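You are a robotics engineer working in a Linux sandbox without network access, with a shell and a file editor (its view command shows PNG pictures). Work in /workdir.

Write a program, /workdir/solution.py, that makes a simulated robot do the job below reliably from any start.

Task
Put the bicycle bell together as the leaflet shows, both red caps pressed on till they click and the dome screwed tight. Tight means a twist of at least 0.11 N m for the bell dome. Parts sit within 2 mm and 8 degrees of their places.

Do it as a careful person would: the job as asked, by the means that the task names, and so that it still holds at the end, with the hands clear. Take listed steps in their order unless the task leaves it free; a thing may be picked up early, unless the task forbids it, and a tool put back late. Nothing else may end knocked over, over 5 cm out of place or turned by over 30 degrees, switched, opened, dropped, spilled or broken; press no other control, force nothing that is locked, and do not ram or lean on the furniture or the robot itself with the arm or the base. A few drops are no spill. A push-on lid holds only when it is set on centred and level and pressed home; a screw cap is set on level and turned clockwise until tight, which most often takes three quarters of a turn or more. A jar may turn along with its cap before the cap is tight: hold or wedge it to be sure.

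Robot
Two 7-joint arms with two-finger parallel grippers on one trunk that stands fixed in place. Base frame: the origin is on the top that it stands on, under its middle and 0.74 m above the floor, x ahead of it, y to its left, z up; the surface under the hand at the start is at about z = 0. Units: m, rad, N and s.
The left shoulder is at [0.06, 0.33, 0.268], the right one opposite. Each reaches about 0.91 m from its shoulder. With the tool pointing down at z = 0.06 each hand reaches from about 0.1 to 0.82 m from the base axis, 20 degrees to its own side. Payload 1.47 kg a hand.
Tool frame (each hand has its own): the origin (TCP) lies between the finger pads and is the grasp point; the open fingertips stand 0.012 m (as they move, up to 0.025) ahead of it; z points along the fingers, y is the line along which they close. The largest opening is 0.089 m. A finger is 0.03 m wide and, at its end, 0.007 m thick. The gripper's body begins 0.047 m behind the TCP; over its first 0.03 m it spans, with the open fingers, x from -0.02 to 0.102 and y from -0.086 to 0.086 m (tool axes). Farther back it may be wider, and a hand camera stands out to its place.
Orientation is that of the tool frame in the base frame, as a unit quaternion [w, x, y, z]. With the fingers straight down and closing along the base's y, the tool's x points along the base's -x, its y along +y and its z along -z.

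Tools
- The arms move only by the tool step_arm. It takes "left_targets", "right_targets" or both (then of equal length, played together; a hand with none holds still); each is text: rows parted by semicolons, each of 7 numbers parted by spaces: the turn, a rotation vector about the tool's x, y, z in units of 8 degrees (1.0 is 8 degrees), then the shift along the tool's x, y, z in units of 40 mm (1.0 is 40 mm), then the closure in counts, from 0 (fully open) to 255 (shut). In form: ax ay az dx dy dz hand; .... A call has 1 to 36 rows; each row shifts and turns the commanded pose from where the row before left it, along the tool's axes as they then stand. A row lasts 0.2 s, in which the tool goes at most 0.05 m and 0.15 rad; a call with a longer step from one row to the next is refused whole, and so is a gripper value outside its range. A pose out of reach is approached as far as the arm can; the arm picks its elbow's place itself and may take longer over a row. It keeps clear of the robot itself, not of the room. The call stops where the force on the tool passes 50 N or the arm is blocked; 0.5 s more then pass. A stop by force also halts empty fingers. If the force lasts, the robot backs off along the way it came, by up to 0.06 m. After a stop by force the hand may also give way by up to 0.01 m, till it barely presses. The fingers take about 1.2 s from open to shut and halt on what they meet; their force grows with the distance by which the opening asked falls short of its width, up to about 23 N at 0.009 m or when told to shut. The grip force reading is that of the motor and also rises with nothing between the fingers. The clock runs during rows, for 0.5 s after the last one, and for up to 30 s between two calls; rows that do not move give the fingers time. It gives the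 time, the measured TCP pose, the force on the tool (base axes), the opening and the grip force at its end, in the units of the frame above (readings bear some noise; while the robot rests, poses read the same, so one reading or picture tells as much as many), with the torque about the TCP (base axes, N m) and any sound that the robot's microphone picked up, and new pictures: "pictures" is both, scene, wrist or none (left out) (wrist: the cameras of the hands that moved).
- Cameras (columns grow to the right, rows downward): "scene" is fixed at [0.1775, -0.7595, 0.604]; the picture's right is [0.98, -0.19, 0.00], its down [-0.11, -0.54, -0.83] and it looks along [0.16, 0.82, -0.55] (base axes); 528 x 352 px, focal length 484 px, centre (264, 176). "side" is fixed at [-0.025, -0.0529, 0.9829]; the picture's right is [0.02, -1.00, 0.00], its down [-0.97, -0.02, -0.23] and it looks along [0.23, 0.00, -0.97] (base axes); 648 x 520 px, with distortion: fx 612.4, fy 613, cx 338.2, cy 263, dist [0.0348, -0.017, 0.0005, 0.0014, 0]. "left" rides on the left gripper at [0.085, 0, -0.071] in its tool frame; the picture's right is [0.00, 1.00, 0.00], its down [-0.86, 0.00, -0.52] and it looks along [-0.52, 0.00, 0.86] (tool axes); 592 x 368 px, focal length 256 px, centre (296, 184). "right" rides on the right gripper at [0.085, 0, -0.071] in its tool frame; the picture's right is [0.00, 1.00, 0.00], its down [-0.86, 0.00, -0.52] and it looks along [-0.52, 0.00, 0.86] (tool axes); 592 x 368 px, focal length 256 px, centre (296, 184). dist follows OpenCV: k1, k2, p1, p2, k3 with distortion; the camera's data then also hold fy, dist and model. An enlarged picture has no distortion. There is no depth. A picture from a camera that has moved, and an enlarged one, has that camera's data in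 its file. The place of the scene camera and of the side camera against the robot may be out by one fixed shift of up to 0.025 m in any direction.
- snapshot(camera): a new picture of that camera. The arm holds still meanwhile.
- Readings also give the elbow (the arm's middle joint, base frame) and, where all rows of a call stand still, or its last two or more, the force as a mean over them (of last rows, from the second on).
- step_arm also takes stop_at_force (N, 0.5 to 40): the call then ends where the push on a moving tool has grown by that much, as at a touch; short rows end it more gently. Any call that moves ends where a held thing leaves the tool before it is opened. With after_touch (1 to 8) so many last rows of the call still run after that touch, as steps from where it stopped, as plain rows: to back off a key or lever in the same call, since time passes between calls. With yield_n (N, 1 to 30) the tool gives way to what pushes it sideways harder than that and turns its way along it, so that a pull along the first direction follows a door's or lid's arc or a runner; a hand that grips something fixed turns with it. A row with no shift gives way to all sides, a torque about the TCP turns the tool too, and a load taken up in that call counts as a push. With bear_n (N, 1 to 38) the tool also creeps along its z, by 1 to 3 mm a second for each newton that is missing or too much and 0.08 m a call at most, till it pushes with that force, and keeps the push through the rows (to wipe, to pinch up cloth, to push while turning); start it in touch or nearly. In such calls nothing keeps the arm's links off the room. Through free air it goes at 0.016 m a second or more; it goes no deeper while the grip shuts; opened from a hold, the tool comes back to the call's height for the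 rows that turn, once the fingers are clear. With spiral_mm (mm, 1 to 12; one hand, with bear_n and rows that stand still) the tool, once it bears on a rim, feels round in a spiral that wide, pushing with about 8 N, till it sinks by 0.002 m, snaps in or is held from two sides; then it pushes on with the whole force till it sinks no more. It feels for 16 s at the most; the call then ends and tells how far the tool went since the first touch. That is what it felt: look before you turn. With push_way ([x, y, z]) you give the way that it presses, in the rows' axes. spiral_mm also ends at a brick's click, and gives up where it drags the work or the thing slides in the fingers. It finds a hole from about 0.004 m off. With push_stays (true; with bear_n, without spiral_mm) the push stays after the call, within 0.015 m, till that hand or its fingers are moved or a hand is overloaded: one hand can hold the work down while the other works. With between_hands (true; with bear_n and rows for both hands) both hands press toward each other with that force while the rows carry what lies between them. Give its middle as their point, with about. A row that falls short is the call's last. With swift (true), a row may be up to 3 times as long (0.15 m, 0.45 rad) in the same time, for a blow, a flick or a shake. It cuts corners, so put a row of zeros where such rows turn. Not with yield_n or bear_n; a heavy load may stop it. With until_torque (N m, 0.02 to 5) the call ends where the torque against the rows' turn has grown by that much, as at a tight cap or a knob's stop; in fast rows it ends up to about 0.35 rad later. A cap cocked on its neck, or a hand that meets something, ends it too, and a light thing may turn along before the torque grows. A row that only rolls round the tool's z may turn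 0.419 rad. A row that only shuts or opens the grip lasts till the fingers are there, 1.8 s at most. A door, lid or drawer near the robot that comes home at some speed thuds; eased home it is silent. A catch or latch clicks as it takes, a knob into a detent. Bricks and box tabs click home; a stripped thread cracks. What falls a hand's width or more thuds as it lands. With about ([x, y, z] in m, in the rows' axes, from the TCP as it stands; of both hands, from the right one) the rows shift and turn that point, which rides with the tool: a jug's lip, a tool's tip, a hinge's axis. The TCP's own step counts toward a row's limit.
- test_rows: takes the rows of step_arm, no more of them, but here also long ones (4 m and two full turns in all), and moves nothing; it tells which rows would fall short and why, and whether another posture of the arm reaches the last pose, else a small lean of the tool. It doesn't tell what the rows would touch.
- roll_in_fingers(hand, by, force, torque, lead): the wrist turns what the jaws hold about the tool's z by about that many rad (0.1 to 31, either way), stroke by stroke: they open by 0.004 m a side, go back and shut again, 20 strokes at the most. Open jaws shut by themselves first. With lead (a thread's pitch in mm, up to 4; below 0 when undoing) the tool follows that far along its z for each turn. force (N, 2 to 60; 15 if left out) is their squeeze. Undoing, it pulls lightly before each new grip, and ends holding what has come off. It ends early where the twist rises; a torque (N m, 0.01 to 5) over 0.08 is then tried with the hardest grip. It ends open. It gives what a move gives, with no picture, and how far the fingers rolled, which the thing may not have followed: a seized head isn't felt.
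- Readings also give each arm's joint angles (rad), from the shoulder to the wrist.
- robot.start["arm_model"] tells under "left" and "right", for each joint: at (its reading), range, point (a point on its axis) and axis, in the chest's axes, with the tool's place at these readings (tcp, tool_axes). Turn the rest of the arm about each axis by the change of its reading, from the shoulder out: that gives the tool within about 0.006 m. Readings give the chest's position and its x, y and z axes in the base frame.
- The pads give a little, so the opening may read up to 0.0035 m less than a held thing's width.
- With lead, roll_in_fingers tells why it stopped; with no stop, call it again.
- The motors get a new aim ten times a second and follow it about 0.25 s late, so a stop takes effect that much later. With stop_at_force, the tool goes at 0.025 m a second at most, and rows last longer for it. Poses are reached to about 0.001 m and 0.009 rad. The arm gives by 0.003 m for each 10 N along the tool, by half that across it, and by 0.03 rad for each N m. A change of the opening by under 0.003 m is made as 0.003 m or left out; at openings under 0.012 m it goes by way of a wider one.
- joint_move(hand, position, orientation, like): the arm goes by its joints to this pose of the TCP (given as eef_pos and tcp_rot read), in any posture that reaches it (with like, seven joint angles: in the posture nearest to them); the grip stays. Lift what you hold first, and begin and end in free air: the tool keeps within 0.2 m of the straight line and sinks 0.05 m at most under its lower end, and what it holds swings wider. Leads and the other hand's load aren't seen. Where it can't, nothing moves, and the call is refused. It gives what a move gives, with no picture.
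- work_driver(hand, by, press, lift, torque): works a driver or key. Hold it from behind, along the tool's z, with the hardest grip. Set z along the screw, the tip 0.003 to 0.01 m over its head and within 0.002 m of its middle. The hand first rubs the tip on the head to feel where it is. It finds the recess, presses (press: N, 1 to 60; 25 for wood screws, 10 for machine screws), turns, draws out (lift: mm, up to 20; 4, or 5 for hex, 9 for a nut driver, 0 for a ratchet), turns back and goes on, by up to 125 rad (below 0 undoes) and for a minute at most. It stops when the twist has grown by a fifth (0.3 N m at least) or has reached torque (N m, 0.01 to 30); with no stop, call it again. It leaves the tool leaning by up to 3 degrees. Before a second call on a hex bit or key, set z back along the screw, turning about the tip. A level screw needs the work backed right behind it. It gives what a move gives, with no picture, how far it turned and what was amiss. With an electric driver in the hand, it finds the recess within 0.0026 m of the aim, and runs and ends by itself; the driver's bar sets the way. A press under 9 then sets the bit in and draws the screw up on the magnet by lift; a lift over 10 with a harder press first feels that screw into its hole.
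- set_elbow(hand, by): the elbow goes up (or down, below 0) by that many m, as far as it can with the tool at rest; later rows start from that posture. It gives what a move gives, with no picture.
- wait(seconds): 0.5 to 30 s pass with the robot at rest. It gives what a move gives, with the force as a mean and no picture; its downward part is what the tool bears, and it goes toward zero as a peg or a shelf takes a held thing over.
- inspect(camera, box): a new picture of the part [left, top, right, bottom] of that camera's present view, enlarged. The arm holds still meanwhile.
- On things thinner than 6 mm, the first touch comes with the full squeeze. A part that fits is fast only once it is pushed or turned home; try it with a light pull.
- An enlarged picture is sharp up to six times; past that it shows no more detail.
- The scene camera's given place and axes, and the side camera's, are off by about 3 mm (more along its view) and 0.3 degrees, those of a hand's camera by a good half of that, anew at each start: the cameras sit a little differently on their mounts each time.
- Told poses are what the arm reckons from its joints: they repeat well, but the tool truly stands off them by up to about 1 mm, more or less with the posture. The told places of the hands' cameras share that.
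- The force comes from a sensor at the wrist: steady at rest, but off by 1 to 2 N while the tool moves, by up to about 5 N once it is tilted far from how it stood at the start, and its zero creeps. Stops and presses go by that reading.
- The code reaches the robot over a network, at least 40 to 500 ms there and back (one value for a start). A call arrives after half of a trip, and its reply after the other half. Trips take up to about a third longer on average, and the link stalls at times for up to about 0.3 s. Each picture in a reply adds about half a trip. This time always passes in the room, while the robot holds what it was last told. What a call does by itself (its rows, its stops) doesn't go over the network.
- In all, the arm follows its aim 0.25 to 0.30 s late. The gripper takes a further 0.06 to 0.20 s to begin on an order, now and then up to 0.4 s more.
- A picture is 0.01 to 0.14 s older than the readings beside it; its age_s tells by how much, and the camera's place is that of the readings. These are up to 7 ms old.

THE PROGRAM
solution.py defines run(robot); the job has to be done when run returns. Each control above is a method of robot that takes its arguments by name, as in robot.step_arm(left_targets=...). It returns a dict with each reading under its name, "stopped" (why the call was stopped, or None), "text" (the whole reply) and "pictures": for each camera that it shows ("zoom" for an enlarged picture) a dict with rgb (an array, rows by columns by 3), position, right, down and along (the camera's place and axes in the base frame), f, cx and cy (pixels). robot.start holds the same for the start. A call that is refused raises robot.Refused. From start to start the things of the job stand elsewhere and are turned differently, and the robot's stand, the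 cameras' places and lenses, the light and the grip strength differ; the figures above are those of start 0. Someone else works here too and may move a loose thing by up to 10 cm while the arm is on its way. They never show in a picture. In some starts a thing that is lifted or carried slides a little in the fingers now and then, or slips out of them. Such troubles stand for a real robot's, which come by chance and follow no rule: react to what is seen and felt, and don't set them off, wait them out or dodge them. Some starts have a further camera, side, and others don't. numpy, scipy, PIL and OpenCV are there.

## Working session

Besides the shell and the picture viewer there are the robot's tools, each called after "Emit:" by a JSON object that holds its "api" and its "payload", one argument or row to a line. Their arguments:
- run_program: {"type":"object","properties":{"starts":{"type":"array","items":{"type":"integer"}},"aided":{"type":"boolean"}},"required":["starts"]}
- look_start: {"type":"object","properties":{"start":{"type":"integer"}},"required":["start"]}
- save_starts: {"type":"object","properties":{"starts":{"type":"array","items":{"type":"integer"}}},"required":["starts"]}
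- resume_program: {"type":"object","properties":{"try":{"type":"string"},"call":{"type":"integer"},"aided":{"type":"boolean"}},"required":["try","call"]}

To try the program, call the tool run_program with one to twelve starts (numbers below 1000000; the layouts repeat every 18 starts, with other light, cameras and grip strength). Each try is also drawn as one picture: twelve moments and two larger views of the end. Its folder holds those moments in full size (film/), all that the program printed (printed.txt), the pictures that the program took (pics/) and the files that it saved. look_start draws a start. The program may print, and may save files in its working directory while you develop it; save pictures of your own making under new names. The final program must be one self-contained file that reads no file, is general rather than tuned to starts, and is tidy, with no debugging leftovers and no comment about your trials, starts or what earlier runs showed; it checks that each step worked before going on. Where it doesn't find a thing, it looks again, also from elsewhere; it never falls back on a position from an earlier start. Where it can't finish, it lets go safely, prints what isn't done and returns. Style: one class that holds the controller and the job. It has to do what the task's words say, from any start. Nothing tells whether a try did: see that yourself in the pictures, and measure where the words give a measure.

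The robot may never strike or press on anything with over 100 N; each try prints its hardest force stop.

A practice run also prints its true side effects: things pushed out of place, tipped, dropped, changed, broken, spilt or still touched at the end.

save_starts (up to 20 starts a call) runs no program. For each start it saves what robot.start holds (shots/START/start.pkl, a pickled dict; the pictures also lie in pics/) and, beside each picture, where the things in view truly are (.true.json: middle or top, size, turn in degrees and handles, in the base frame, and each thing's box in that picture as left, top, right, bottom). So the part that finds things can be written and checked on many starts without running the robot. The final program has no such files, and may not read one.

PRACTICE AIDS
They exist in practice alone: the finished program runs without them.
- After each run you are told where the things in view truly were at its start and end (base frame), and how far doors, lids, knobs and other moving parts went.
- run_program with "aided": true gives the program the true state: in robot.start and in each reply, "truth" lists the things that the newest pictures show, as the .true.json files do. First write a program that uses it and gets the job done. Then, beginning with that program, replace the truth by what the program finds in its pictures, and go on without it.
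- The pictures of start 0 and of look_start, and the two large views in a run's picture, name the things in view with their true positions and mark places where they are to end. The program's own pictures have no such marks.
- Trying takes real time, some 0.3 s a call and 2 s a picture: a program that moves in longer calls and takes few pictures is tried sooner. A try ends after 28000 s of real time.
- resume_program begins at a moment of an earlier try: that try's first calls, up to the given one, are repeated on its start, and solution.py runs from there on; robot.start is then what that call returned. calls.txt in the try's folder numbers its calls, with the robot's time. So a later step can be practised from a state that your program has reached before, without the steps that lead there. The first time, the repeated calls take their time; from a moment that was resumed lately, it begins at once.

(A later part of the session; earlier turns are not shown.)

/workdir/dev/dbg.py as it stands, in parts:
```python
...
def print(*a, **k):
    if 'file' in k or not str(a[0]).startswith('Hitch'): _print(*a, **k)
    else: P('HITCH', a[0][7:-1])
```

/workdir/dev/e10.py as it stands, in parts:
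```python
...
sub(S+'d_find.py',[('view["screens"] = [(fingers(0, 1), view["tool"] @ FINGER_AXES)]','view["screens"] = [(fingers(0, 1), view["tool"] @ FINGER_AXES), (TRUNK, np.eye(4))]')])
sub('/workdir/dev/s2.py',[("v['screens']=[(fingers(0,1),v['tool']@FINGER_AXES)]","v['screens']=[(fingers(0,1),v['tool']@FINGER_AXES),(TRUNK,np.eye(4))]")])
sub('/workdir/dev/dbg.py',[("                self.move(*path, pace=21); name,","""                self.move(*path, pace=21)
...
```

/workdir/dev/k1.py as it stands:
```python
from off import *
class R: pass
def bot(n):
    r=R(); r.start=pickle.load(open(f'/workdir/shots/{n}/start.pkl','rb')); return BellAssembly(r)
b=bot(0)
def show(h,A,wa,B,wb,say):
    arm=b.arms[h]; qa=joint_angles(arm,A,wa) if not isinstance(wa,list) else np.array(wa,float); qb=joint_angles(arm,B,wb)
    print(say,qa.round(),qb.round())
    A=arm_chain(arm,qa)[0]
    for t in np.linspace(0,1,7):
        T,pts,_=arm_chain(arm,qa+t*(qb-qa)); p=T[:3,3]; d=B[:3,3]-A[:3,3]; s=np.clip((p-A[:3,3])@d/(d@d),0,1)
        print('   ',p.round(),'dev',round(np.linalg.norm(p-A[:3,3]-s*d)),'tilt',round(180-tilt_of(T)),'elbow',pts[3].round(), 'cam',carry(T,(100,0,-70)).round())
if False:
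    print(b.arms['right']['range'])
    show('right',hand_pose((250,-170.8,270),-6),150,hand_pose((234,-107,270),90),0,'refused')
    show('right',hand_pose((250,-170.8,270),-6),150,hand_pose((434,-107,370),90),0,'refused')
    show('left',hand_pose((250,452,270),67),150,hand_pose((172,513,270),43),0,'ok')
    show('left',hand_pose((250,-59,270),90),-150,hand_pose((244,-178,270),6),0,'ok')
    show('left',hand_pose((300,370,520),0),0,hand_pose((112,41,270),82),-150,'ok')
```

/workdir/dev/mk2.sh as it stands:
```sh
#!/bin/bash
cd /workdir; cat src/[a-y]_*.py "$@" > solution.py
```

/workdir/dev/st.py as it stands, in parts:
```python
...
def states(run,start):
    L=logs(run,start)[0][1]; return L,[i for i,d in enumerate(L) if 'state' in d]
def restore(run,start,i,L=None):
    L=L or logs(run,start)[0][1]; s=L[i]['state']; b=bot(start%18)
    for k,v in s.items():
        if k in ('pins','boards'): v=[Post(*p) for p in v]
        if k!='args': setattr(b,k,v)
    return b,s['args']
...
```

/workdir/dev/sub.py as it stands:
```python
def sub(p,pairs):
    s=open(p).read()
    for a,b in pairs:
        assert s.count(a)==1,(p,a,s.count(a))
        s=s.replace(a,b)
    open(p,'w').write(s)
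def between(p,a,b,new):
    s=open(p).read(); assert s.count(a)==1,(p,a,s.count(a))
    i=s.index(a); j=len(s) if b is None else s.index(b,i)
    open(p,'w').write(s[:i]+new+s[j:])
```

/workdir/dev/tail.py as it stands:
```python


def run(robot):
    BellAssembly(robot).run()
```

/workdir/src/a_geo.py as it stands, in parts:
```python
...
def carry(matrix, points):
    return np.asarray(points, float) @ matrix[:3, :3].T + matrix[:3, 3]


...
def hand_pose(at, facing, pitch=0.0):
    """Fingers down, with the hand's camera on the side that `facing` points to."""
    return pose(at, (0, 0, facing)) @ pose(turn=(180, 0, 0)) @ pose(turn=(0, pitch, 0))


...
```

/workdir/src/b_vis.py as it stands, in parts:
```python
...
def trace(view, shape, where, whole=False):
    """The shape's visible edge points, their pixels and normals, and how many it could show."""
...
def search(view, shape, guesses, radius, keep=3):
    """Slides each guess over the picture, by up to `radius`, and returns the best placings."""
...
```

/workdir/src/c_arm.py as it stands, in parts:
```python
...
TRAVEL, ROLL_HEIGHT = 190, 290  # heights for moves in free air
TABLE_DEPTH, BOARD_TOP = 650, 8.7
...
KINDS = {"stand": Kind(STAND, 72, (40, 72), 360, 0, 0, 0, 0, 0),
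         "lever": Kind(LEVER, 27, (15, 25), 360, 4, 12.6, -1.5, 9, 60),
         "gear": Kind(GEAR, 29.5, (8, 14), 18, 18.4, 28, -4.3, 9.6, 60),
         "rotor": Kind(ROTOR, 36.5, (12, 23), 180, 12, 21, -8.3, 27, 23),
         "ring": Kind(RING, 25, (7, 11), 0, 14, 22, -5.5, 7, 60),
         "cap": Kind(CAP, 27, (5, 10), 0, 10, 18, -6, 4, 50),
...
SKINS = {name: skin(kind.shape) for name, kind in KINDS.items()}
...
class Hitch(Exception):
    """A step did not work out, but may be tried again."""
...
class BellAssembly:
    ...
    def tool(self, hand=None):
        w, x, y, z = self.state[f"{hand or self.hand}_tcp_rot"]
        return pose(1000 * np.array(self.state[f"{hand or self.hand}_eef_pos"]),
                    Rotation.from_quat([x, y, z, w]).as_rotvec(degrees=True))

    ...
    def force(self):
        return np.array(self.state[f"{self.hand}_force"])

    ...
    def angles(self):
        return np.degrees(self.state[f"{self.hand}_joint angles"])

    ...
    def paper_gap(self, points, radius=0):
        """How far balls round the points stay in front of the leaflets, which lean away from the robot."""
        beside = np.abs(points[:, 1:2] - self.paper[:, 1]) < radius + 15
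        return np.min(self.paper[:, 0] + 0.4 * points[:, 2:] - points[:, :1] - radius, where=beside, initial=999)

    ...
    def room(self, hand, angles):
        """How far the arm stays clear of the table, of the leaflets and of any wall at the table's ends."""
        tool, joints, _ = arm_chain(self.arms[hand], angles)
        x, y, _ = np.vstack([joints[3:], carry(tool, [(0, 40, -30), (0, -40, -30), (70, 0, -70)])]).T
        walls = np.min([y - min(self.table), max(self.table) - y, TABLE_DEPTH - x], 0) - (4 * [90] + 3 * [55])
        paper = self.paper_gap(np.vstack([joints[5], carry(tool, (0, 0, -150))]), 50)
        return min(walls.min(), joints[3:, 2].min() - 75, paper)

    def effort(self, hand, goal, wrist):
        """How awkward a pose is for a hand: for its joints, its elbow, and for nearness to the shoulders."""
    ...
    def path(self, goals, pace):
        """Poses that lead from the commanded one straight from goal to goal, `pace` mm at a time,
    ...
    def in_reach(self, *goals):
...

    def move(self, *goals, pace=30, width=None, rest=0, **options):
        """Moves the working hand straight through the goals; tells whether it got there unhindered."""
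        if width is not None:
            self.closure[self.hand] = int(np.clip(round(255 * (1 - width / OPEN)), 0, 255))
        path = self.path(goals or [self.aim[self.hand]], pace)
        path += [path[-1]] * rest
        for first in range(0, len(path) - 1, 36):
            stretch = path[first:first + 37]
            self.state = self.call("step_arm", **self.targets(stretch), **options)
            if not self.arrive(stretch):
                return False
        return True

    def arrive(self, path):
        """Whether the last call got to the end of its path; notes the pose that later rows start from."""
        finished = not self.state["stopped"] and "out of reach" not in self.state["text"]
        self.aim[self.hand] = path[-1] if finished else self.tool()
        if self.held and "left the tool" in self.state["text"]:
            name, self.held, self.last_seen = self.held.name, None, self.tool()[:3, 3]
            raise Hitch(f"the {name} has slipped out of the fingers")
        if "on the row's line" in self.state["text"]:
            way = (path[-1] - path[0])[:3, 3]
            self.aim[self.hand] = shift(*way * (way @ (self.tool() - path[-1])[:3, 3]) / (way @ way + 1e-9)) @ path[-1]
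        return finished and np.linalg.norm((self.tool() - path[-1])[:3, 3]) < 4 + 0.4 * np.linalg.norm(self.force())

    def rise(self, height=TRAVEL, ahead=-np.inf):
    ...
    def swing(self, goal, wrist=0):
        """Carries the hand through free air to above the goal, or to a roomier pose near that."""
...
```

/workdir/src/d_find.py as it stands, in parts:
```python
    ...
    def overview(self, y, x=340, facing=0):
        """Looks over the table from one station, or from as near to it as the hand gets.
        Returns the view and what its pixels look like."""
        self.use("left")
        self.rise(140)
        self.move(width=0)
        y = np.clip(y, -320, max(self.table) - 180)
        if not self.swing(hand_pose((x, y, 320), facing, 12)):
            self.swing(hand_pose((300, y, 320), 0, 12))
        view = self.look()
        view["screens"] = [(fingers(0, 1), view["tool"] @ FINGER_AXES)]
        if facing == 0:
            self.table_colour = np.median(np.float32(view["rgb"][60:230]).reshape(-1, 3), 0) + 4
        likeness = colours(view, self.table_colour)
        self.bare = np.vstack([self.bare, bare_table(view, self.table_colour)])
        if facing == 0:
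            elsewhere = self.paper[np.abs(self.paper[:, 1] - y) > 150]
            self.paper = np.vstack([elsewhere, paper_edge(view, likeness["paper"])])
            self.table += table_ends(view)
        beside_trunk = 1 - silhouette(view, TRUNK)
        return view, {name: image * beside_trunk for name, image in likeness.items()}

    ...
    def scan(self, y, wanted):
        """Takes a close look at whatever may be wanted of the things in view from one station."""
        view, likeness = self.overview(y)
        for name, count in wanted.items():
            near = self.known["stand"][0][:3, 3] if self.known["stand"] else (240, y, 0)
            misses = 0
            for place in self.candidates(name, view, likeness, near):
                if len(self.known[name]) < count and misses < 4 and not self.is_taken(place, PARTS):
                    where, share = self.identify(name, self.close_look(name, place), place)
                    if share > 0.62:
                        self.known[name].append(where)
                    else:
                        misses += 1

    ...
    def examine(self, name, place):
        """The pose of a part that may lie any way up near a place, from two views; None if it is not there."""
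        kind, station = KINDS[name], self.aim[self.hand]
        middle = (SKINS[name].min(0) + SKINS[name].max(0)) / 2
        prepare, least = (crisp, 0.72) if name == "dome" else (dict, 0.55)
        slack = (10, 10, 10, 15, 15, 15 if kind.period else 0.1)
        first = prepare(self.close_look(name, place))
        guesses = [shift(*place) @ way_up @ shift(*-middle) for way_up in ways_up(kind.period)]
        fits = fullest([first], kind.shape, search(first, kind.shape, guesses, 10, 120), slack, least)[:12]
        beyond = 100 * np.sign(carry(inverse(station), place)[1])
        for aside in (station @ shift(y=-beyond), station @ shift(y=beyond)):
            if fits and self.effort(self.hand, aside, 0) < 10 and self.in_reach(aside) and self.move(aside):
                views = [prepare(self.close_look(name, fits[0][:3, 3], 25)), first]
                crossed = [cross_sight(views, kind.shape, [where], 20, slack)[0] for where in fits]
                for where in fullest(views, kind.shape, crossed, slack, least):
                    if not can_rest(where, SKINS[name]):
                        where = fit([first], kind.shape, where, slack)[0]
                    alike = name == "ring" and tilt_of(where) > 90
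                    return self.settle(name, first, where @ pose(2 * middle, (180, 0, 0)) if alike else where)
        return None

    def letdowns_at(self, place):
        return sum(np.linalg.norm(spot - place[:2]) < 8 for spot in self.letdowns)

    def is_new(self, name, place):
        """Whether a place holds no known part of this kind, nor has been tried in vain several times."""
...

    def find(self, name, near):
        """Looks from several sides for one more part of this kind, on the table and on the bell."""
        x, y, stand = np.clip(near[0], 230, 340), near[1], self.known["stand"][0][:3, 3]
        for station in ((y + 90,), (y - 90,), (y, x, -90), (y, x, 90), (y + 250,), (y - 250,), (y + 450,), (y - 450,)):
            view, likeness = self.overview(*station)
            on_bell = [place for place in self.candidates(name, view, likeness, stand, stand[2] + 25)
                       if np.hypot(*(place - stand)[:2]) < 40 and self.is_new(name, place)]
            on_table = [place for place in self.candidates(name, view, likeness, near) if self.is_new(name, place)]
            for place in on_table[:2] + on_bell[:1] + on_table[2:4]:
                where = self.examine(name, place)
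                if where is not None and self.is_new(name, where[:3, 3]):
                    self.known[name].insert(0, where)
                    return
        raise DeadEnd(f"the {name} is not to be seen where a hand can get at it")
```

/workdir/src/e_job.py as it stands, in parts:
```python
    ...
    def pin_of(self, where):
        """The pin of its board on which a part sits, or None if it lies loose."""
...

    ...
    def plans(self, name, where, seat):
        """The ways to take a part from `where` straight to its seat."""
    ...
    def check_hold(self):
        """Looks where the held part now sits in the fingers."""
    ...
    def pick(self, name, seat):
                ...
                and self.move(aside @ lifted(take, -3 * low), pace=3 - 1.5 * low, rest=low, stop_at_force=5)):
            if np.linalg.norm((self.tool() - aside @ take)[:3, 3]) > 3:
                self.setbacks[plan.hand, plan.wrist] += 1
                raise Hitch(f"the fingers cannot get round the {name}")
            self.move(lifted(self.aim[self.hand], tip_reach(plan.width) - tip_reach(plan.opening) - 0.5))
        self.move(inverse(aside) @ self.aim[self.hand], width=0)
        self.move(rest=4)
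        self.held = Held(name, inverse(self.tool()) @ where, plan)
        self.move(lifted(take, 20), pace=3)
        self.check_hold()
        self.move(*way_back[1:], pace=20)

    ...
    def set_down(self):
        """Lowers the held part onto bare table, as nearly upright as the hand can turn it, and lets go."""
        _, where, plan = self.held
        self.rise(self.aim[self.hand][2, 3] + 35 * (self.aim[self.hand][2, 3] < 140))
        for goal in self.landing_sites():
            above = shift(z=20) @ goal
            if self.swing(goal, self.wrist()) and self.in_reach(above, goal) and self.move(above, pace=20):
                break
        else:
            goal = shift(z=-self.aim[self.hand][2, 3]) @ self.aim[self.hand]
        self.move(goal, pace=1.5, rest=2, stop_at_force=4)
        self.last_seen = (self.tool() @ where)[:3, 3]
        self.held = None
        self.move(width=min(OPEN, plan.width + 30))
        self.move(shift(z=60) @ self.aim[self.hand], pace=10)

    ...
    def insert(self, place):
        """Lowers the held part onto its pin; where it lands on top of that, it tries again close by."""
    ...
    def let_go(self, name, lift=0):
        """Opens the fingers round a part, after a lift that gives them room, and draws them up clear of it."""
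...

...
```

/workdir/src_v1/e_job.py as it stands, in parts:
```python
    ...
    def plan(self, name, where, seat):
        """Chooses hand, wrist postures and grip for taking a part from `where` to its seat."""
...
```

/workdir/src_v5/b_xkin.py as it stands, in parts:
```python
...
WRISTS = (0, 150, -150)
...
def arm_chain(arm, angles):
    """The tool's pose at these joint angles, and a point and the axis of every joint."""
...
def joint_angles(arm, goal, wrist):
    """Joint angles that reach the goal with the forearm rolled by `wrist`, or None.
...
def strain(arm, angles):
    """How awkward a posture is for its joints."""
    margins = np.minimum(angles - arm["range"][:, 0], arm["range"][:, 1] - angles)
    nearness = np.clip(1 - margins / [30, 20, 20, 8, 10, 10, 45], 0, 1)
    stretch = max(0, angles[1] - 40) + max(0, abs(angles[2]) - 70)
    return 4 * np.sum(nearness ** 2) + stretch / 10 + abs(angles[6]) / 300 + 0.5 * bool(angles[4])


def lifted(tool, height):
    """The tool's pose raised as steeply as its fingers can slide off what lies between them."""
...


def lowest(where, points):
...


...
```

```bash
cd /workdir; rm -rf src_v6; cp -r src src_v6; cat > /tmp/ed.py <<'E'
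import sys; sys.path.insert(0,'/workdir/dev')
from sub import sub
sub('/workdir/src/c_arm.py',[
('''        tool, joints, _ = arm_chain(self.arms[hand], angles)
        x, y, _ = np.vstack([joints[3:], carry(tool, [(0, 40, -30), (0, -40, -30), (70, 0, -70)])]).T
        walls = np.min([y - min(self.table), max(self.table) - y, TABLE_DEPTH - x], 0) - (4 * [90] + 3 * [55])
        paper = self.paper_gap(np.vstack([joints[5], carry(tool, (0, 0, -150))]), 50)
        return min(walls.min(), joints[3:, 2].min() - 75, paper)
''','''        tool, joints, axes = arm_chain(self.arms[hand], angles)
        elbow_housing = joints[3] + 80 * axes[3]
        x, y, _ = np.vstack([elbow_housing, joints[3:], carry(tool, [(0, 40, -30), (0, -40, -30), (70, 0, -70)])]).T
        walls = np.min([y - min(self.table), max(self.table) - y, TABLE_DEPTH - x], 0) - (80, 90, 110, 110, 90, 55, 55, 55)
        paper = min(self.paper_gap(joints[5:6], 75), self.paper_gap(carry(tool, [(0, 0, -150)]), 50))
        return min(walls.min(), joints[3:, 2].min() - 75, paper)
'''),
('''        """Moves the working hand straight through the goals; tells whether it got there unhindered."""
''','''        """Moves the working hand straight through the goals; tells whether it got there unhindered.
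        On its way down among the things on the table it always stops at a touch."""
'''),
('''        path += [path[-1]] * rest
''','''        path += [path[-1]] * rest
        if path[-1][2, 3] < min(path[0][2, 3] - 5, TRAVEL - 10):
            options.setdefault("stop_at_force", 12)
'''),
('''        finished = not self.state["stopped"] and "out of reach" not in self.state["text"]
        self.aim[self.hand] = path[-1] if finished else self.tool()
''','''        close = np.linalg.norm((self.tool() - path[-1])[:3, 3]) < 4 + 0.4 * np.linalg.norm(self.force())
        finished = close and not self.state["stopped"] and "out of reach" not in self.state["text"]
        self.aim[self.hand] = path[-1] if finished else self.tool()
'''),
('''        return finished and np.linalg.norm((self.tool() - path[-1])[:3, 3]) < 4 + 0.4 * np.linalg.norm(self.force())
''','''        return finished
'''),
])
sub('/workdir/src/b_xkin.py',[
('stretch = max(0, angles[1] - 40) + max(0, abs(angles[2]) - 70)','stretch = max(0, abs(angles[1] + 10) - 50) + max(0, abs(angles[2]) - 70)'),
])
E
python3 /tmp/ed.py; cat dev/st.py | head -30; cat dev/off.py | head -20; grep -h "on the row's line\|out of reach" runs/03[5-7]*/trace.txt | head -3 | cut -c1-300; grep -h " FAIL *$" runs/03[3-7]*/trace.txt | cut -c1-170 | head -20
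```

```text
from k1 import *
def states(run,start):
    L=logs(run,start)[0][1]; return L,[i for i,d in enumerate(L) if 'state' in d]
def restore(run,start,i,L=None):
    L=L or logs(run,start)[0][1]; s=L[i]['state']; b=bot(start%18)
    for k,v in s.items():
        if k in ('pins','boards'): v=[Post(*p) for p in v]
        if k!='args': setattr(b,k,v)
    return b,s['args']
def show(b,name,T,r,n=3):
    for p in sorted(r,key=lambda p:p.cost)[:n]:
        t=T@spin(p.turn)@p.grip; s=f'   {p.cost:.1f} {p.hand} {p.wrist} w{p.width} take {t[:3,3].round(1)} f{yaw_of(t):.0f} lean {np.degrees(np.arcsin(t[2,0])):.0f} gap {b.clearance(t,p.opening):.1f} part@tips {(carry(inverse(t),T[:3,3])-(0,0,tip_reach(p.width))).round(1)}'
        if not p.direct and p.width:
            La=b.landings(name,p.grip,p.width); c,l,g=min(b.releases(p.hand,p.wrist),key=lambda r:r[0]+La[r[1]][0]); g=shift(z=La[l][1]-g[2,3])@g; e=g@inverse(p.grip)
            s+=f' | rel {g[:3,3].round()} f{yaw_of(g):.0f} lean {180-tilt_of(g):.0f} tilt {tilt_of(T):.0f}->{tilt_of(e):.0f} fall {lowest(e,SKINS[name]):.0f}'
        print(s)
import sys,pickle,glob,importlib,numpy as np,cv2
src=''.join(open(f).read() for f in sorted(glob.glob('/workdir/src/[a-y]_*.py')))
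exec(compile(src,'src','exec'))
from sheet import sheet
np.set_printoptions(precision=2,suppress=True,linewidth=170)
def mk(d):
    d=dict(d);d['soft']=cv2.GaussianBlur(np.sqrt(np.float32(d['rgb'])+4),(0,0),1)
    d.setdefault('screens',[(fingers(d['w'],.3),d['tool']@FINGER_AXES)]);return d
def logs(run,start='*'): return [(p.split('/')[-2],pickle.load(open(p,'rb'))) for p in sorted(glob.glob(f'/workdir/runs/{int(run):03d}_start{start}/log.pkl'))]
def tr(n): return pickle.load(open(f'/workdir/runs/{n}/truth.pkl','rb'))
def draw(v,shape,T,im=None,col=(0,255,0)):
    im=v['rgb'].copy() if im is None else im
    for u in trace(v,shape,T)[1]: cv2.circle(im,tuple(int(round((c-.5)*16)) for c in u),12,col,-1,cv2.LINE_AA,4)
    return im
def vec(T): return np.r_[T[:3,3],turn_of(T)]
961 move l [-55.9  62.1  62.8] 96 err [-1.5  0.3 -6. ] F [ 0.1 -0.6 -0.4] Tz 0.03 w 49.0 [ 102  -24   18  175   -5   16 -140] FAIL left hand out of reach, approached as far as the arm can: row 7 (row 7: the arm would meet the robot's body; short by 0.007 m and 0.0 rad) 
980 move r [-55.9  62.1  62.8] 96 err [-1.6 -0.3 -5.4] F [-0.3 -0.4 -0.1] Tz 0.04 w 50.2 [ 45  29  63 125 -26  59  30] FAIL right hand out of reach, approached as far as the arm can: row 7 (row 7: the arm would meet the robot's body; short by 0.006 m and 0.0 rad) 
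1056 move l [170.   39.9 190. ] 96 err [  35.4 -245.    31.2] F [-0.  -0.8 -0.4] Tz 0.03 w 41.0 [ 108  -34   12  164   -3   36 -142] FAIL left hand out of reach, approached as far as the arm can: row 2 (row 2: the arm would meet the robot's body; short by 0.019 m and 0.0 rad) 
1026 move l [144.2 460.1  24.1] 159 err [  0.3  -0.  -11.2] F [-0.2  0.2 -0.5] Tz 0.00 w 67.6 [ 30 -31 -66 169 127 -36  -8] FAIL 
1027 move l [144.2 460.1 140. ] 159 err [  0.5  -0.4 -11. ] F [-0.5  0.4 -0.1] Tz 0.00 w 67.6 [ 19 -51 -45 161 143 -66 -17] FAIL 
1030 move l [144.3 460.1 140. ] 159 err [  0.4  -0.3 -10.7] F [-0.5  0.4 -0.2] Tz 0.00 w 0.0 [ 19 -51 -45 161 143 -66 -17] FAIL 
1031 move l [170.  460.1 190. ] 159 err [ -0.2  -0.8 -10.8] F [-0.9  0.1  0.1] Tz 0.00 w 0.0 [ 24 -49 -41 151 148 -72 -16] FAIL 
1313 move l [145.6 459.5  23.2] 159 err [  0.    0.3 -11.6] F [ 0.1 -0.4 -0.6] Tz 0.01 w 67.5 [ 32 -31 -67 169 127 -36  -7] FAIL 
1314 move l [145.6 459.5 140. ] 159 err [  0.7   0.3 -11.7] F [ 0.7 -0.2 -0.5] Tz 0.01 w 67.5 [ 21 -52 -45 160 142 -67 -15] FAIL 
1316 move l [145.6 459.6 140. ] 159 err [  0.4   0.3 -11.4] F [ 0.5 -0.1 -0.4] Tz 0.01 w 0.0 [ 21 -52 -46 160 142 -67 -15] FAIL 
1317 move l [170.  459.6 190. ] 159 err [  0.    0.  -11.6] F [ 0.4 -0.4 -0.7] Tz 0.00 w 0.0 [ 25 -49 -42 151 148 -72 -16] FAIL 
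```

```bash
cd /workdir; cat > /tmp/ed.py <<'E'
import sys; sys.path.insert(0,'/workdir/dev')
from sub import sub
sub('/workdir/src/c_arm.py',[
('''        walls = np.min([y - min(self.table), max(self.table) - y, TABLE_DEPTH - x], 0) - (80, 90, 110, 110, 90, 55, 55, 55)
''','''        margins = (80, 90, 110, 110, 90, 55, 55, 55)
        walls = np.min([y - min(self.table), max(self.table) - y, TABLE_DEPTH - x], 0) - margins
''')])
sub('/workdir/src/d_find.py',[
('''        """Looks over the table from one station, or from as near to it as the hand gets.
        Returns the view and what its pixels look like."""
''','''        """Looks over the table from near one station. Returns the view and what its pixels look like."""
'''),
('''        if not self.swing(hand_pose((x, y, 320), facing, 12)):
            self.swing(hand_pose((300, y, 320), 0, 12))
''','''        if not (self.swing(hand_pose((x, y, 320), facing, 12)) or self.swing(hand_pose((300, y, 320), 0, 12))):
            raise Hitch("the hand cannot get to its lookout")
'''),
('''        """Takes a close look at whatever may be wanted of the things in view from one station."""
        view, likeness = self.overview(y)
''','''        """Takes a close look at whatever may be wanted of the things in view from one station."""
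        try:
            view, likeness = self.overview(y)
        except Hitch:
            return
'''),
('''            if fits and self.effort(self.hand, aside, 0) < 10 and self.in_reach(aside) and self.move(aside):
''','''            if fits and self.effort(self.hand, aside, 0) < 10 and self.swing(aside):
'''),
('''    def letdowns_at(self, place):
''','''    def is_borne(self, name, where):
        """Whether there is something under a part for it to lie on: the table, a board, a pin or the bell."""
        stand, height = self.known["stand"][0][:3, 3], lowest(where, SKINS[name])
        on_pin = any(np.hypot(*where[:2, 3] - pin[:2]) < pin.radius + KINDS[name].patch[1] for pin in self.pins)
        on_bell = np.hypot(*where[:2, 3] - stand[:2]) < 55 and height > stand[2] - 12 * (name != "ring") - 5
        return on_bell or -10 < height < (35 if on_pin else 17)

    def letdowns_at(self, place):
'''),
('''            view, likeness = self.overview(*station)
''','''            try:
                view, likeness = self.overview(*station)
            except Hitch:
                continue
'''),
('''                if where is not None and self.is_new(name, where[:3, 3]):
''','''                if where is not None and self.is_new(name, where[:3, 3]) and self.is_borne(name, where):
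'''),
])
E
python3 /tmp/ed.py; grep -h "EXAMINE" runs/0[23]*/trace.txt | grep -v none | sed -E 's/ +/ /g; s/\[ /[/g' | awk '{n=NF; if ($n>30 || $n<-3) print}' | cut -c1-140 | head -60; grep -n "^STAND" -A14 src/a_geo.py
```

```text
 EXAMINE rotor [180. 38. 20.] v43-45 [161.83 38.13 1.56] yaw 94 tilt 89 low -4.4
 EXAMINE dome [145. 461. 20.] v89-91 [144.16 458.96 -2.72] yaw 0 tilt 4 low -4.6
 EXAMINE lever [88. -3. 20.] v38-39 [76.9 11. -1.56] yaw 123 tilt 162 low -3.3
 EXAMINE lever [100. 5. 20.] v49-51 [77.46 10.07 -1.57] yaw 123 tilt 161 low -3.7
 EXAMINE lever [100. 7. 20.] v61-63 [75.83 9.37 -3.46] yaw 123 tilt 161 low -5.5
 EXAMINE lever [100. 5. 20.] v65-67 [77.61 10.28 -1.13] yaw 124 tilt 161 low -3.1
 EXAMINE lever [102. 5. 20.] v84-86 [77.15 10.06 -1.7 ] yaw 123 tilt 161 low -3.6
 EXAMINE lever [102. 6. 20.] v88-90 [77.46 10.3 -1.23] yaw 124 tilt 161 low -3.3
 EXAMINE lever [102. 7. 20.] v92-94 [77.3 9.88 -1.69] yaw 124 tilt 161 low -3.7
 EXAMINE lever [100. 5. 20.] v104-106 [76.8 9.82 -2.16] yaw 123 tilt 161 low -4.1
 EXAMINE lever [100. 6. 20.] v112-114 [76.47 9.84 -2.66] yaw 123 tilt 161 low -4.6
 EXAMINE lever [100. 7. 20.] v124-126 [76.53 9.8 -2.54] yaw 123 tilt 161 low -4.5
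 EXAMINE lever [100. 6. 20.] v132-134 [77.12 9.84 -1.84] yaw 124 tilt 161 low -3.9
 EXAMINE lever [102. 7. 20.] v156-158 [76.91 10.01 -2.03] yaw 123 tilt 162 low -3.9
 EXAMINE lever [163. 122. 20.] v19-20 [163.84 127.04 6.59] yaw -159 tilt 59 low -13.8
 EXAMINE lever [382. 38. 20.] v38-39 [380.07 31.71 0.98] yaw 139 tilt 91 low -3.8
 EXAMINE gear [262. -112. 20.] v66-67 [284.54 -89.49 42.99] yaw 165 tilt 110 low 33.3
 EXAMINE gear [262. -112. 20.] v86-87 [263.99 -94.81 -16.3 ] yaw 140 tilt 109 low -26.0
 EXAMINE gear [262. -113. 20.] v89-90 [267.03 -94.07 -8.03] yaw 139 tilt 109 low -17.8
 EXAMINE gear [262. -113. 20.] v97-98 [265.21 -96.69 -13.39] yaw 151 tilt 109 low -23.1
 EXAMINE gear [262. -112. 20.] v105-106 [269.65 -95.31 0.15] yaw 130 tilt 109 low -9.6
 EXAMINE gear [264. -113. 20.] v114-115 [261.05 -97.81 -25.36] yaw 131 tilt 109 low -35.1
 EXAMINE gear [262. -113. 20.] v147-148 [253.63 -89.14 -46.85] yaw 121 tilt 109 low -56.5
 EXAMINE gear [262. -113. 20.] v195-196 [271.28 -92.47 4.63] yaw 137 tilt 109 low -5.1
 EXAMINE rotor [416. -44. 20.] v130-131 [408.93 -48.81 6.82] yaw 83 tilt 92 low -6.8
 EXAMINE rotor [416. -43. 20.] v141-142 [408.79 -48.89 5.65] yaw 83 tilt 92 low -7.9
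 EXAMINE rotor [415. -45. 20.] v149-150 [408.92 -48.96 7.26] yaw 83 tilt 92 low -6.5
 EXAMINE rotor [416. -43. 20.] v154-155 [408.95 -48.92 6.12] yaw 83 tilt 92 low -7.6
 EXAMINE rotor [416. -44. 20.] v171-172 [408.87 -48.72 7.09] yaw 82 tilt 92 low -6.6
 EXAMINE rotor [416. -44. 20.] v188-189 [408.68 -49.36 6.98] yaw 74 tilt 89 low -3.2
 EXAMINE rotor [416. -44. 20.] v197-198 [408.88 -48.66 8.18] yaw 83 tilt 92 low -5.6
 EXAMINE rotor [415. -44. 20.] v202-203 [408.75 -49.23 5.77] yaw 82 tilt 92 low -8.8
 EXAMINE rotor [416. -43. 20.] v207-208 [408.93 -49.33 5.19] yaw 82 tilt 92 low -8.9
 EXAMINE rotor [416. -44. 20.] v212-213 [408.76 -49.24 5.92] yaw 82 tilt 92 low -9.3
 EXAMINE rotor [416. -45. 20.] v223-224 [408.93 -48.95 5.57] yaw 83 tilt 92 low -8.1
 EXAMINE lever [121. -84. 20.] v29-31 [114.12 -92.1 4.39] yaw -180 tilt 1 low -3.1
 EXAMINE lever [382. 40. 20.] v49-50 [381.12 43.83 10.27] yaw 86 tilt 94 low -8.5
 EXAMINE gear [168. 54. 20.] v107-109 [158.17 51.29 6.34] yaw 3 tilt 3 low -3.4
 EXAMINE gear [194. 48. 20.] v114-116 [185.27 44.18 1.45] yaw 3 tilt 3 low -8.3
 EXAMINE gear [130. 35. 20.] v120-122 [116.91 30.58 -3.08] yaw -162 tilt 176 low -3.7
 EXAMINE gear [124. 34. 20.] v126-128 [110.31 29.2 -3.54] yaw -80 tilt 177 low -4.1
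 EXAMINE gear [494. -205. 20.] v137-138 [488.62 -179.53 6.26] yaw 4 tilt 80 low -4.8
 EXAMINE gear [494. -203. 20.] v140-141 [491.48 -189.37 2.34] yaw -33 tilt 81 low -8.5
 EXAMINE gear [494. -204. 20.] v143-144 [492.26 -194.37 1.67] yaw -28 tilt 81 low -9.3
 EXAMINE gear [494. -204. 20.] v146-147 [493.38 -192.83 -5.03] yaw -22 tilt 81 low -16.0
 EXAMINE gear [494. -203. 20.] v149-150 [491.19 -193.27 7.89] yaw -41 tilt 81 low -3.1
 EXAMINE gear [494. -203. 20.] v155-157 [493.63 -187.81 -15.23] yaw -34 tilt 83 low -26.0
 EXAMINE gear [496. -204. 20.] v159-160 [487.01 -186.2 -5.43] yaw -117 tilt 100 low -15.5
 EXAMINE gear [494. -203. 20.] v162-163 [492.25 -189.7 -2.93] yaw -4 tilt 81 low -13.9
 EXAMINE gear [494. -204. 20.] v168-170 [495.08 -193.97 -16.89] yaw -28 tilt 83 low -27.7
 EXAMINE gear [494. -203. 20.] v172-173 [491.29 -192.41 6.77] yaw -32 tilt 81 low -4.1
 EXAMINE gear [494. -203. 20.] v175-176 [492.37 -190.27 -1.51] yaw -57 tilt 81 low -12.5
 EXAMINE gear [494. -204. 20.] v178-179 [492.95 -195.82 -0.18] yaw -49 tilt 81 low -11.2
 EXAMINE gear [494. -203. 20.] v181-182 [487.29 -190.81 -2.02] yaw -133 tilt 101 low -12.1
 EXAMINE gear [494. -203. 20.] v187-188 [487.43 -188.04 -5.68] yaw -175 tilt 100 low -15.8
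 EXAMINE gear [494. -203. 20.] v190-191 [489.44 -198.03 -6.19] yaw -117 tilt 100 low -16.3
 EXAMINE gear [494. -203. 20.] v193-194 [488.75 -192.11 -8.97] yaw -117 tilt 100 low -19.1
 EXAMINE gear [487. -177. 20.] v196-197 [491.79 -192.99 4.36] yaw 52 tilt 81 low -6.6
 EXAMINE gear [494. -203. 20.] v199-200 [492.19 -191.38 -0.38] yaw -12 tilt 81 low -11.3
 EXAMINE gear [494. -203. 20.] v202-203 [488.13 -186.98 -9.94] yaw -110 tilt 100 low -20.1
219:STAND = [
220-    rod(28, -1, 0, "b"), marks(circle(28, 4), circle(26.2, 4)),
221-    rod(4, 0, 3, "ts"), rod(2.5, 3, 29, "s"), rod(2.5, 29, 30, "t", top=1.6),
222-    rod(2, 0, 8.2, "s", LEVER_PIN), rod(2, 8.2, 9, "t", LEVER_PIN, 1.2),
223-    rod(1.55, 0, 8.9, "s", GEAR_PIN), rod(1.55, 8.9, 9.6, "t", GEAR_PIN, 0.77),
224-    slab(box(-15.8, 15.8, 32.8, 49.6), -63, -7.3, "t", 2), slab(box(-12, 12, -45, 32), -32, -6),
225-    slab(box(-31.6, 31.6, -61.4, 61.4), -72, -63, "t", 4),
226-    *[slab([(x + u, y + v) for a in range(0, 360, 60) for u, v in turned([(5.94, 0)], a)], -63, -57.8, "t", 2)
227-      for x in (-22.9, 22.9) for y in (-52.8, 52.8)]]
228-
229-# A part's origin is the top of its bore, the dome's the middle of its rim.
230-LEVER = [rod(4.8, -7, 0, "ts"), marks(circle(2.85, 0)), under(marks(circle(2.85, -7), circle(4.8, -7.1))),
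231-         slab(box(-20.1, -16.5, -7.7, 7.7), -6.2, 6.1, "tbs"), slab(box(-16.5, -4, -3.55, 3.55), -7, -4.7, "tb"),
232-         slab(turned([(3, -3.1), (18.74, -6.1), (19.3, 0), (18.74, 6.1), (3, 3.1)], -31.35), -7, -4.44, "tb")]
233-TOOTH = [(8.55, -1.03), (10.3, -0.58), (10.3, 0.58), (8.55, 1.03)]
```

```bash
cd /workdir; cat > /tmp/ed.py <<'E'
import sys; sys.path.insert(0,'/workdir/dev')
from sub import sub
sub('/workdir/src/d_find.py',[
('''and height > stand[2] - 12 * (name != "ring") - 5
        return on_bell or -10 < height < (35 if on_pin else 17)''','''and height > stand[2] - 8
        return on_bell or height < (35 if on_pin else 17)'''),
])
sub('/workdir/src/e_job.py',[
('''        self.move(lifted(take, 20), pace=3)
        self.check_hold()
''','''        if not self.move(lifted(take, 20), pace=3, stop_at_force=25):
            self.let_go(name, width=plan.opening)
            raise Hitch(f"the {name} does not come free")
        self.check_hold()
'''),
])
E
python3 /tmp/ed.py; cat > dev/s16.py <<'E'
from st import *
import re
old={}
exec(compile(''.join(open(f).read() for f in sorted(glob.glob('/workdir/src_v6/[a-y]_*.py'))),'old','exec'),old)
def oldbot(b):
    o=old['BellAssembly'](b.robot); o.__dict__.update(b.__dict__); return o
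import sys
for run,start in eval(sys.argv[1]):
    L,idx=states(run,start); seen=set()
    for i in idx:
        b,(name,where,seat)=restore(run,start,i,L)
        key=(name,len(b.fitted))
        if key in seen or (name!='dome' and not b.pin_of(where)): continue
        seen.add(key); b.table=b.table[:6]
        n=min(b.plans(name,where,seat),key=lambda p:p.cost,default=None); o=min(oldbot(b).plans(name,where,seat),key=lambda p:p.cost,default=None)
        f=lambda p:'none' if p is None else f'{p.cost:.1f}{p.hand[0]}{p.wrist}'
        print(f'{name}:{f(o)}' + ('' if f(o)==f(n) else f'=>{f(n)}'),end='  ')
    print('| L',start%18,flush=True)
E
cd dev; ls ../runs/0[23]*/log.pkl | tr '\n' ' ' | sed 's/..\/runs\///g; s/\/log.pkl//g'; nproc
```

```text
020_start0 020_start2 020_start4 020_start9 022_start0 022_start1 022_start10 022_start13 022_start15 022_start4 024_start0 024_start1 024_start10 024_start13 024_start3 024_start4 025_start0 025_start1 025_start12 025_start14 025_start17 025_start4 026_start0 026_start10 026_start12 026_start13 026_start14 026_start3 026_start4 026_start9 027_start200 027_start203 027_start204 027_start205 027_start206 027_start209 027_start213 027_start214 027_start217 027_start226 027_start229 027_start233 028_start200 028_start203 028_start205 028_start206 028_start217 028_start229 029_start200 029_start217 030_start203 030_start205 030_start206 030_start229 030_start301 030_start302 030_start303 030_start304 031_start400 031_start401 031_start402 031_start403 031_start404 031_start405 032_start402 032_start404 032_start405 033_start406 033_start407 033_start408 033_start409 033_start410 033_start411 033_start412 033_start413 035_start600 035_start601 035_start602 035_start603 035_start604 035_start605 035_start606 035_start607 035_start608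 035_start609 036_start601 036_start603 036_start604 036_start605 036_start606 036_start607 036_start608 037_start604 037_start608 037_start610 037_start611 037_start612 037_start625 2
```

```bash
cd /workdir; cat > /tmp/ed.py <<'E'
import sys; sys.path.insert(0,'/workdir/dev')
from sub import sub
sub('/workdir/src/e_job.py',[
('''            self.let_go(name, width=plan.opening)
''','''            self.held = None
            self.move(width=plan.opening)
'''),
])
E
python3 /tmp/ed.py; cd dev; (timeout 550 python3 s16.py "[(33,s) for s in range(406,414)]" > /tmp/a.txt 2>&1 &) ; timeout 550 python3 s16.py "[(35,s) for s in range(600,610)]+[(37,610),(37,612)]" > /tmp/b.txt 2>&1; sleep 5; cat /tmp/a.txt /tmp/b.txt
```

```text
lever:11.3l150  gear:2.6l0  rotor:1.2l0  ring:3.2l0  ring:4.0l0  cap:3.4l150  cap:3.8l0  dome:4.2l0  | L 10
lever:2.3r0  gear:0.6l0=>0.8r0  rotor:1.4r0  ring:3.1l0  | L 11
lever:2.2r0  gear:0.2l0=>0.5l0  rotor:0.3r0  ring:5.6r0  ring:8.3r0  cap:6.2r0  cap:8.0r0  dome:0.3r0  | L 12
lever:3.4l0  gear:0.8l0  rotor:0.4l0  ring:4.3l0  ring:3.9l0  | L 13
lever:5.8l0=>6.1l0  gear:2.3r0  rotor:3.8r0  | L 6
lever:2.3r0  gear:0.4l0=>0.7r0  rotor:0.3r0  | L 7
lever:2.2r0  gear:0.3l0=>0.6r0  | L 8
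lever:2.2r0  | L 9
lever:11.2l150  | L 10
lever:2.3r0  gear:0.6l0=>0.8r0  | L 11
lever:2.2r0  gear:0.2l0=>0.5l0  rotor:0.3r0  | L 12
lever:3.4l0  | L 13
lever:14.0l150  | L 14
lever:2.1r0  gear:0.7r0  rotor:5.4l0  | L 15
lever:2.1r0  gear:0.2l0=>0.5l0  rotor:0.4r0  ring:4.7l0  ring:6.9r0  cap:4.8r0  cap:8.0r0  dome:0.4r0  | L 16
lever:2.2r0  gear:0.4l0=>0.7r0  rotor:0.4r0  ring:3.0l0  | L 0
```

```bash
cd /workdir/dev; cat > s17.py <<'E'
from k1 import *
b=bot(16); b.table=[-819,540]; b.paper=np.array([[430.,y] for y in range(-400,200,10)])
def r(g,w=0):
    q=joint_angles(b.arms['left'],g,w); return None if q is None else (round(b.room('left',q)),round(float(b.effort('left',g,w)),1))
print('park',r(hand_pose((300,370,520),0)),'calib',[r(hand_pose((340,y,340),0,12)) for y in (200,350,50)])
for x,f in ((340,0),(230,-90),(230,90),(340,90),(340,-90),(300,0)):
    print(x,f,[(y,r(hand_pose((x,y,320),f,12))) for y in (-320,-180,-60,60,130,200,280,360)])
for x,y in ((330, 250), (330, 120), (330, 380), (400, 150), (400, 300), (380, 30)):
    print((x,y),[r(hand_pose((x,y,290),180*bool(w)),w) for w in WRISTS])
E
python3 s17.py
```

```text
park (69, 0.0) calib [(12, 1.6), (60, 0.0), (57, 0.1)]
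340 0 [(-320, None), (-180, (201, 0.2)), (-60, (131, 0.2)), (60, (51, 0.1)), (130, (21, 1.3)), (200, (11, 1.7)), (280, (28, 0.9)), (360, (65, 0.0))]
230 -90 [(-320, (302, 4.7)), (-180, (159, 7.6)), (-60, (46, 0.2)), (60, (-54, inf)), (130, (-92, inf)), (200, (-102, inf)), (280, (-58, inf)), (360, (27, 2.7))]
230 90 [(-320, None), (-180, (267, 4.1)), (-60, (150, 2.4)), (60, (52, 1.0)), (130, (11, 2.1)), (200, (-2, inf)), (280, (43, 0.8)), (360, (71, 3.9))]
340 90 [(-320, None), (-180, (215, 1.3)), (-60, (181, 7.8)), (60, (104, 0.4)), (130, (77, 0.4)), (200, (69, 0.4)), (280, (88, 0.3)), (360, (71, 0.3))]
340 -90 [(-320, (215, 1.4)), (-180, (177, 0.1)), (-60, (74, 0.1)), (60, (-8, inf)), (130, (-38, inf)), (200, (-47, inf)), (280, (-30, inf)), (360, (7, 2.0))]
300 0 [(-320, None), (-180, (221, 0.2)), (-60, (119, 0.2)), (60, (32, 0.9)), (130, (-1, inf)), (200, (-10, inf)), (280, (16, 1.4)), (360, (73, 0.0))]
(330, 250) [(12, 1.6), (-39, inf), (140, 0.6)]
(330, 120) [(15, 1.5), (66, 1.9), (134, 1.7)]
(330, 380) [(64, 0.0), (-86, inf), (-9, inf)]
(400, 150) [(40, 0.5), (60, 3.7), (64, 3.3)]
(400, 300) [(43, 0.3), (-37, inf), (73, 1.7)]
(380, 30) [(80, 0.1), (130, 9.2), (88, 5.3)]
```

```bash
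cd /workdir/dev; cat > s18.py <<'E'
from k1 import *
import re,glob
b=bot(16); b.table=[-819,540]
tot=0; bad=[]
for d in sorted(glob.glob('/workdir/runs/0[23]*_start*')):
    try: txt=open(d+'/trace.txt').read()
    except: continue
    L=int(re.search(r'start(\d+)',d).group(1))%18
    if L not in (0,1,2,3,4,5,7,8,11,12,16) or int(d.split('/')[-1][:3])<26: continue
    prev=None; drop=False
    for l in txt.split('\n'):
        if 'DROPPED' in l or 'HITCH' in l: drop=True
        if 'SEATED' in l: drop=False
        m=re.search(r' swing l .* w [\d.]+ \[([-\d ]+)\]',l)
        if m:
            q=np.array(m.group(1).split(),float)
            if prev is not None and not drop and abs(q[4]-prev[4])<20:
                r=[b.room('left',a) for a in np.linspace(prev,q,6)]; tot+=1
                if min(r)<min(0,r[0]): bad.append((d[-12:],L,arm_chain(b.arms['left'],prev)[0][:3,3].round(),arm_chain(b.arms['left'],q)[0][:3,3].round(),np.round(r)))
            prev=q
print(tot,len(bad))
for x in bad[:40]: print(*x)
E
python3 s18.py
```

```text
342 20
s/026_start0 0 [341. -58. 316.] [305. 196. 189.] [129. 113.  92.  64.  32.  -4.]
s/026_start0 0 [208.   9. 203.] [198.  78. 192.] [ 47.  33.  19.   5.  -8. -21.]
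028_start217 1 [340. 197. 323.] [308. 193. 191.] [13.  8.  4.  1. -1. -3.]
029_start217 1 [ 344. -179.  327.] [302. 196. 184.] [198. 157.  97.  44.   9.  -3.]
029_start217 1 [207.  11. 198.] [199.  53. 196.] [47. 37. 27. 16.  6. -4.]
031_start401 5 [ 252. -116.  204.] [138.  40. 193.] [160. 131.  99.  65.  31.  -2.]
031_start404 8 [209.   6. 199.] [167.  51. 187.] [52. 41. 31. 20. 10. -0.]
032_start404 8 [210.   5. 205.] [165.  55. 186.] [47. 38. 28. 19.  9. -0.]
033_start408 12 [ 438. -150.  377.] [235.  82. 189.] [104. 129. 130.  83.  38.  -1.]
035_start601 7 [274.   4. 205.] [280. 160. 219.] [ 13.   1.  -9. -15. -19. -19.]
035_start602 8 [ 249. -108.  201.] [160.  52. 191.] [160. 129.  96.  63.  29.  -5.]
035_start606 12 [272. -15. 208.] [278. 149. 191.] [ -7. -12. -16. -17. -16. -12.]
037_start610 16 [327. 249. 290.] [238. 157. 207.] [ 14.   4.  -6. -15. -24. -32.]
037_start610 16 [219. -17. 203.] [236. 140. 203.] [ 69.  42.  17.  -5. -24. -39.]
037_start610 16 [234. 144. 200.] [277. 189. 223.] [-25. -27. -28. -29. -29. -30.]
037_start610 16 [277. 189. 223.] [243. 188. 192.] [-30. -30. -30. -31. -31. -31.]
037_start610 16 [312. 379. 190.] [337. 481. 314.] [123. 117. 102.  70.  20. -37.]
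037_start610 16 [245. 417. 191.] [175.   9. 206.] [30. 72. 18. -5.  4. 42.]
037_start612 0 [341. -58. 316.] [304. 195. 189.] [129. 113.  91.  63.  31.  -5.]
037_start612 0 [208.  12. 198.] [291. 174. 189.] [ 43.  26.  12.   0.  -7. -11.]
```

```bash
cd /workdir; dev/mk2.sh dev/tail.py; python3 -m py_compile solution.py && python3 -m pyflakes solution.py 2>&1 | head; awk 'length>120' solution.py | wc -l; wc -l solution.py
```

```text
python3.13: No module named pyflakes
0
1592 solution.py
```

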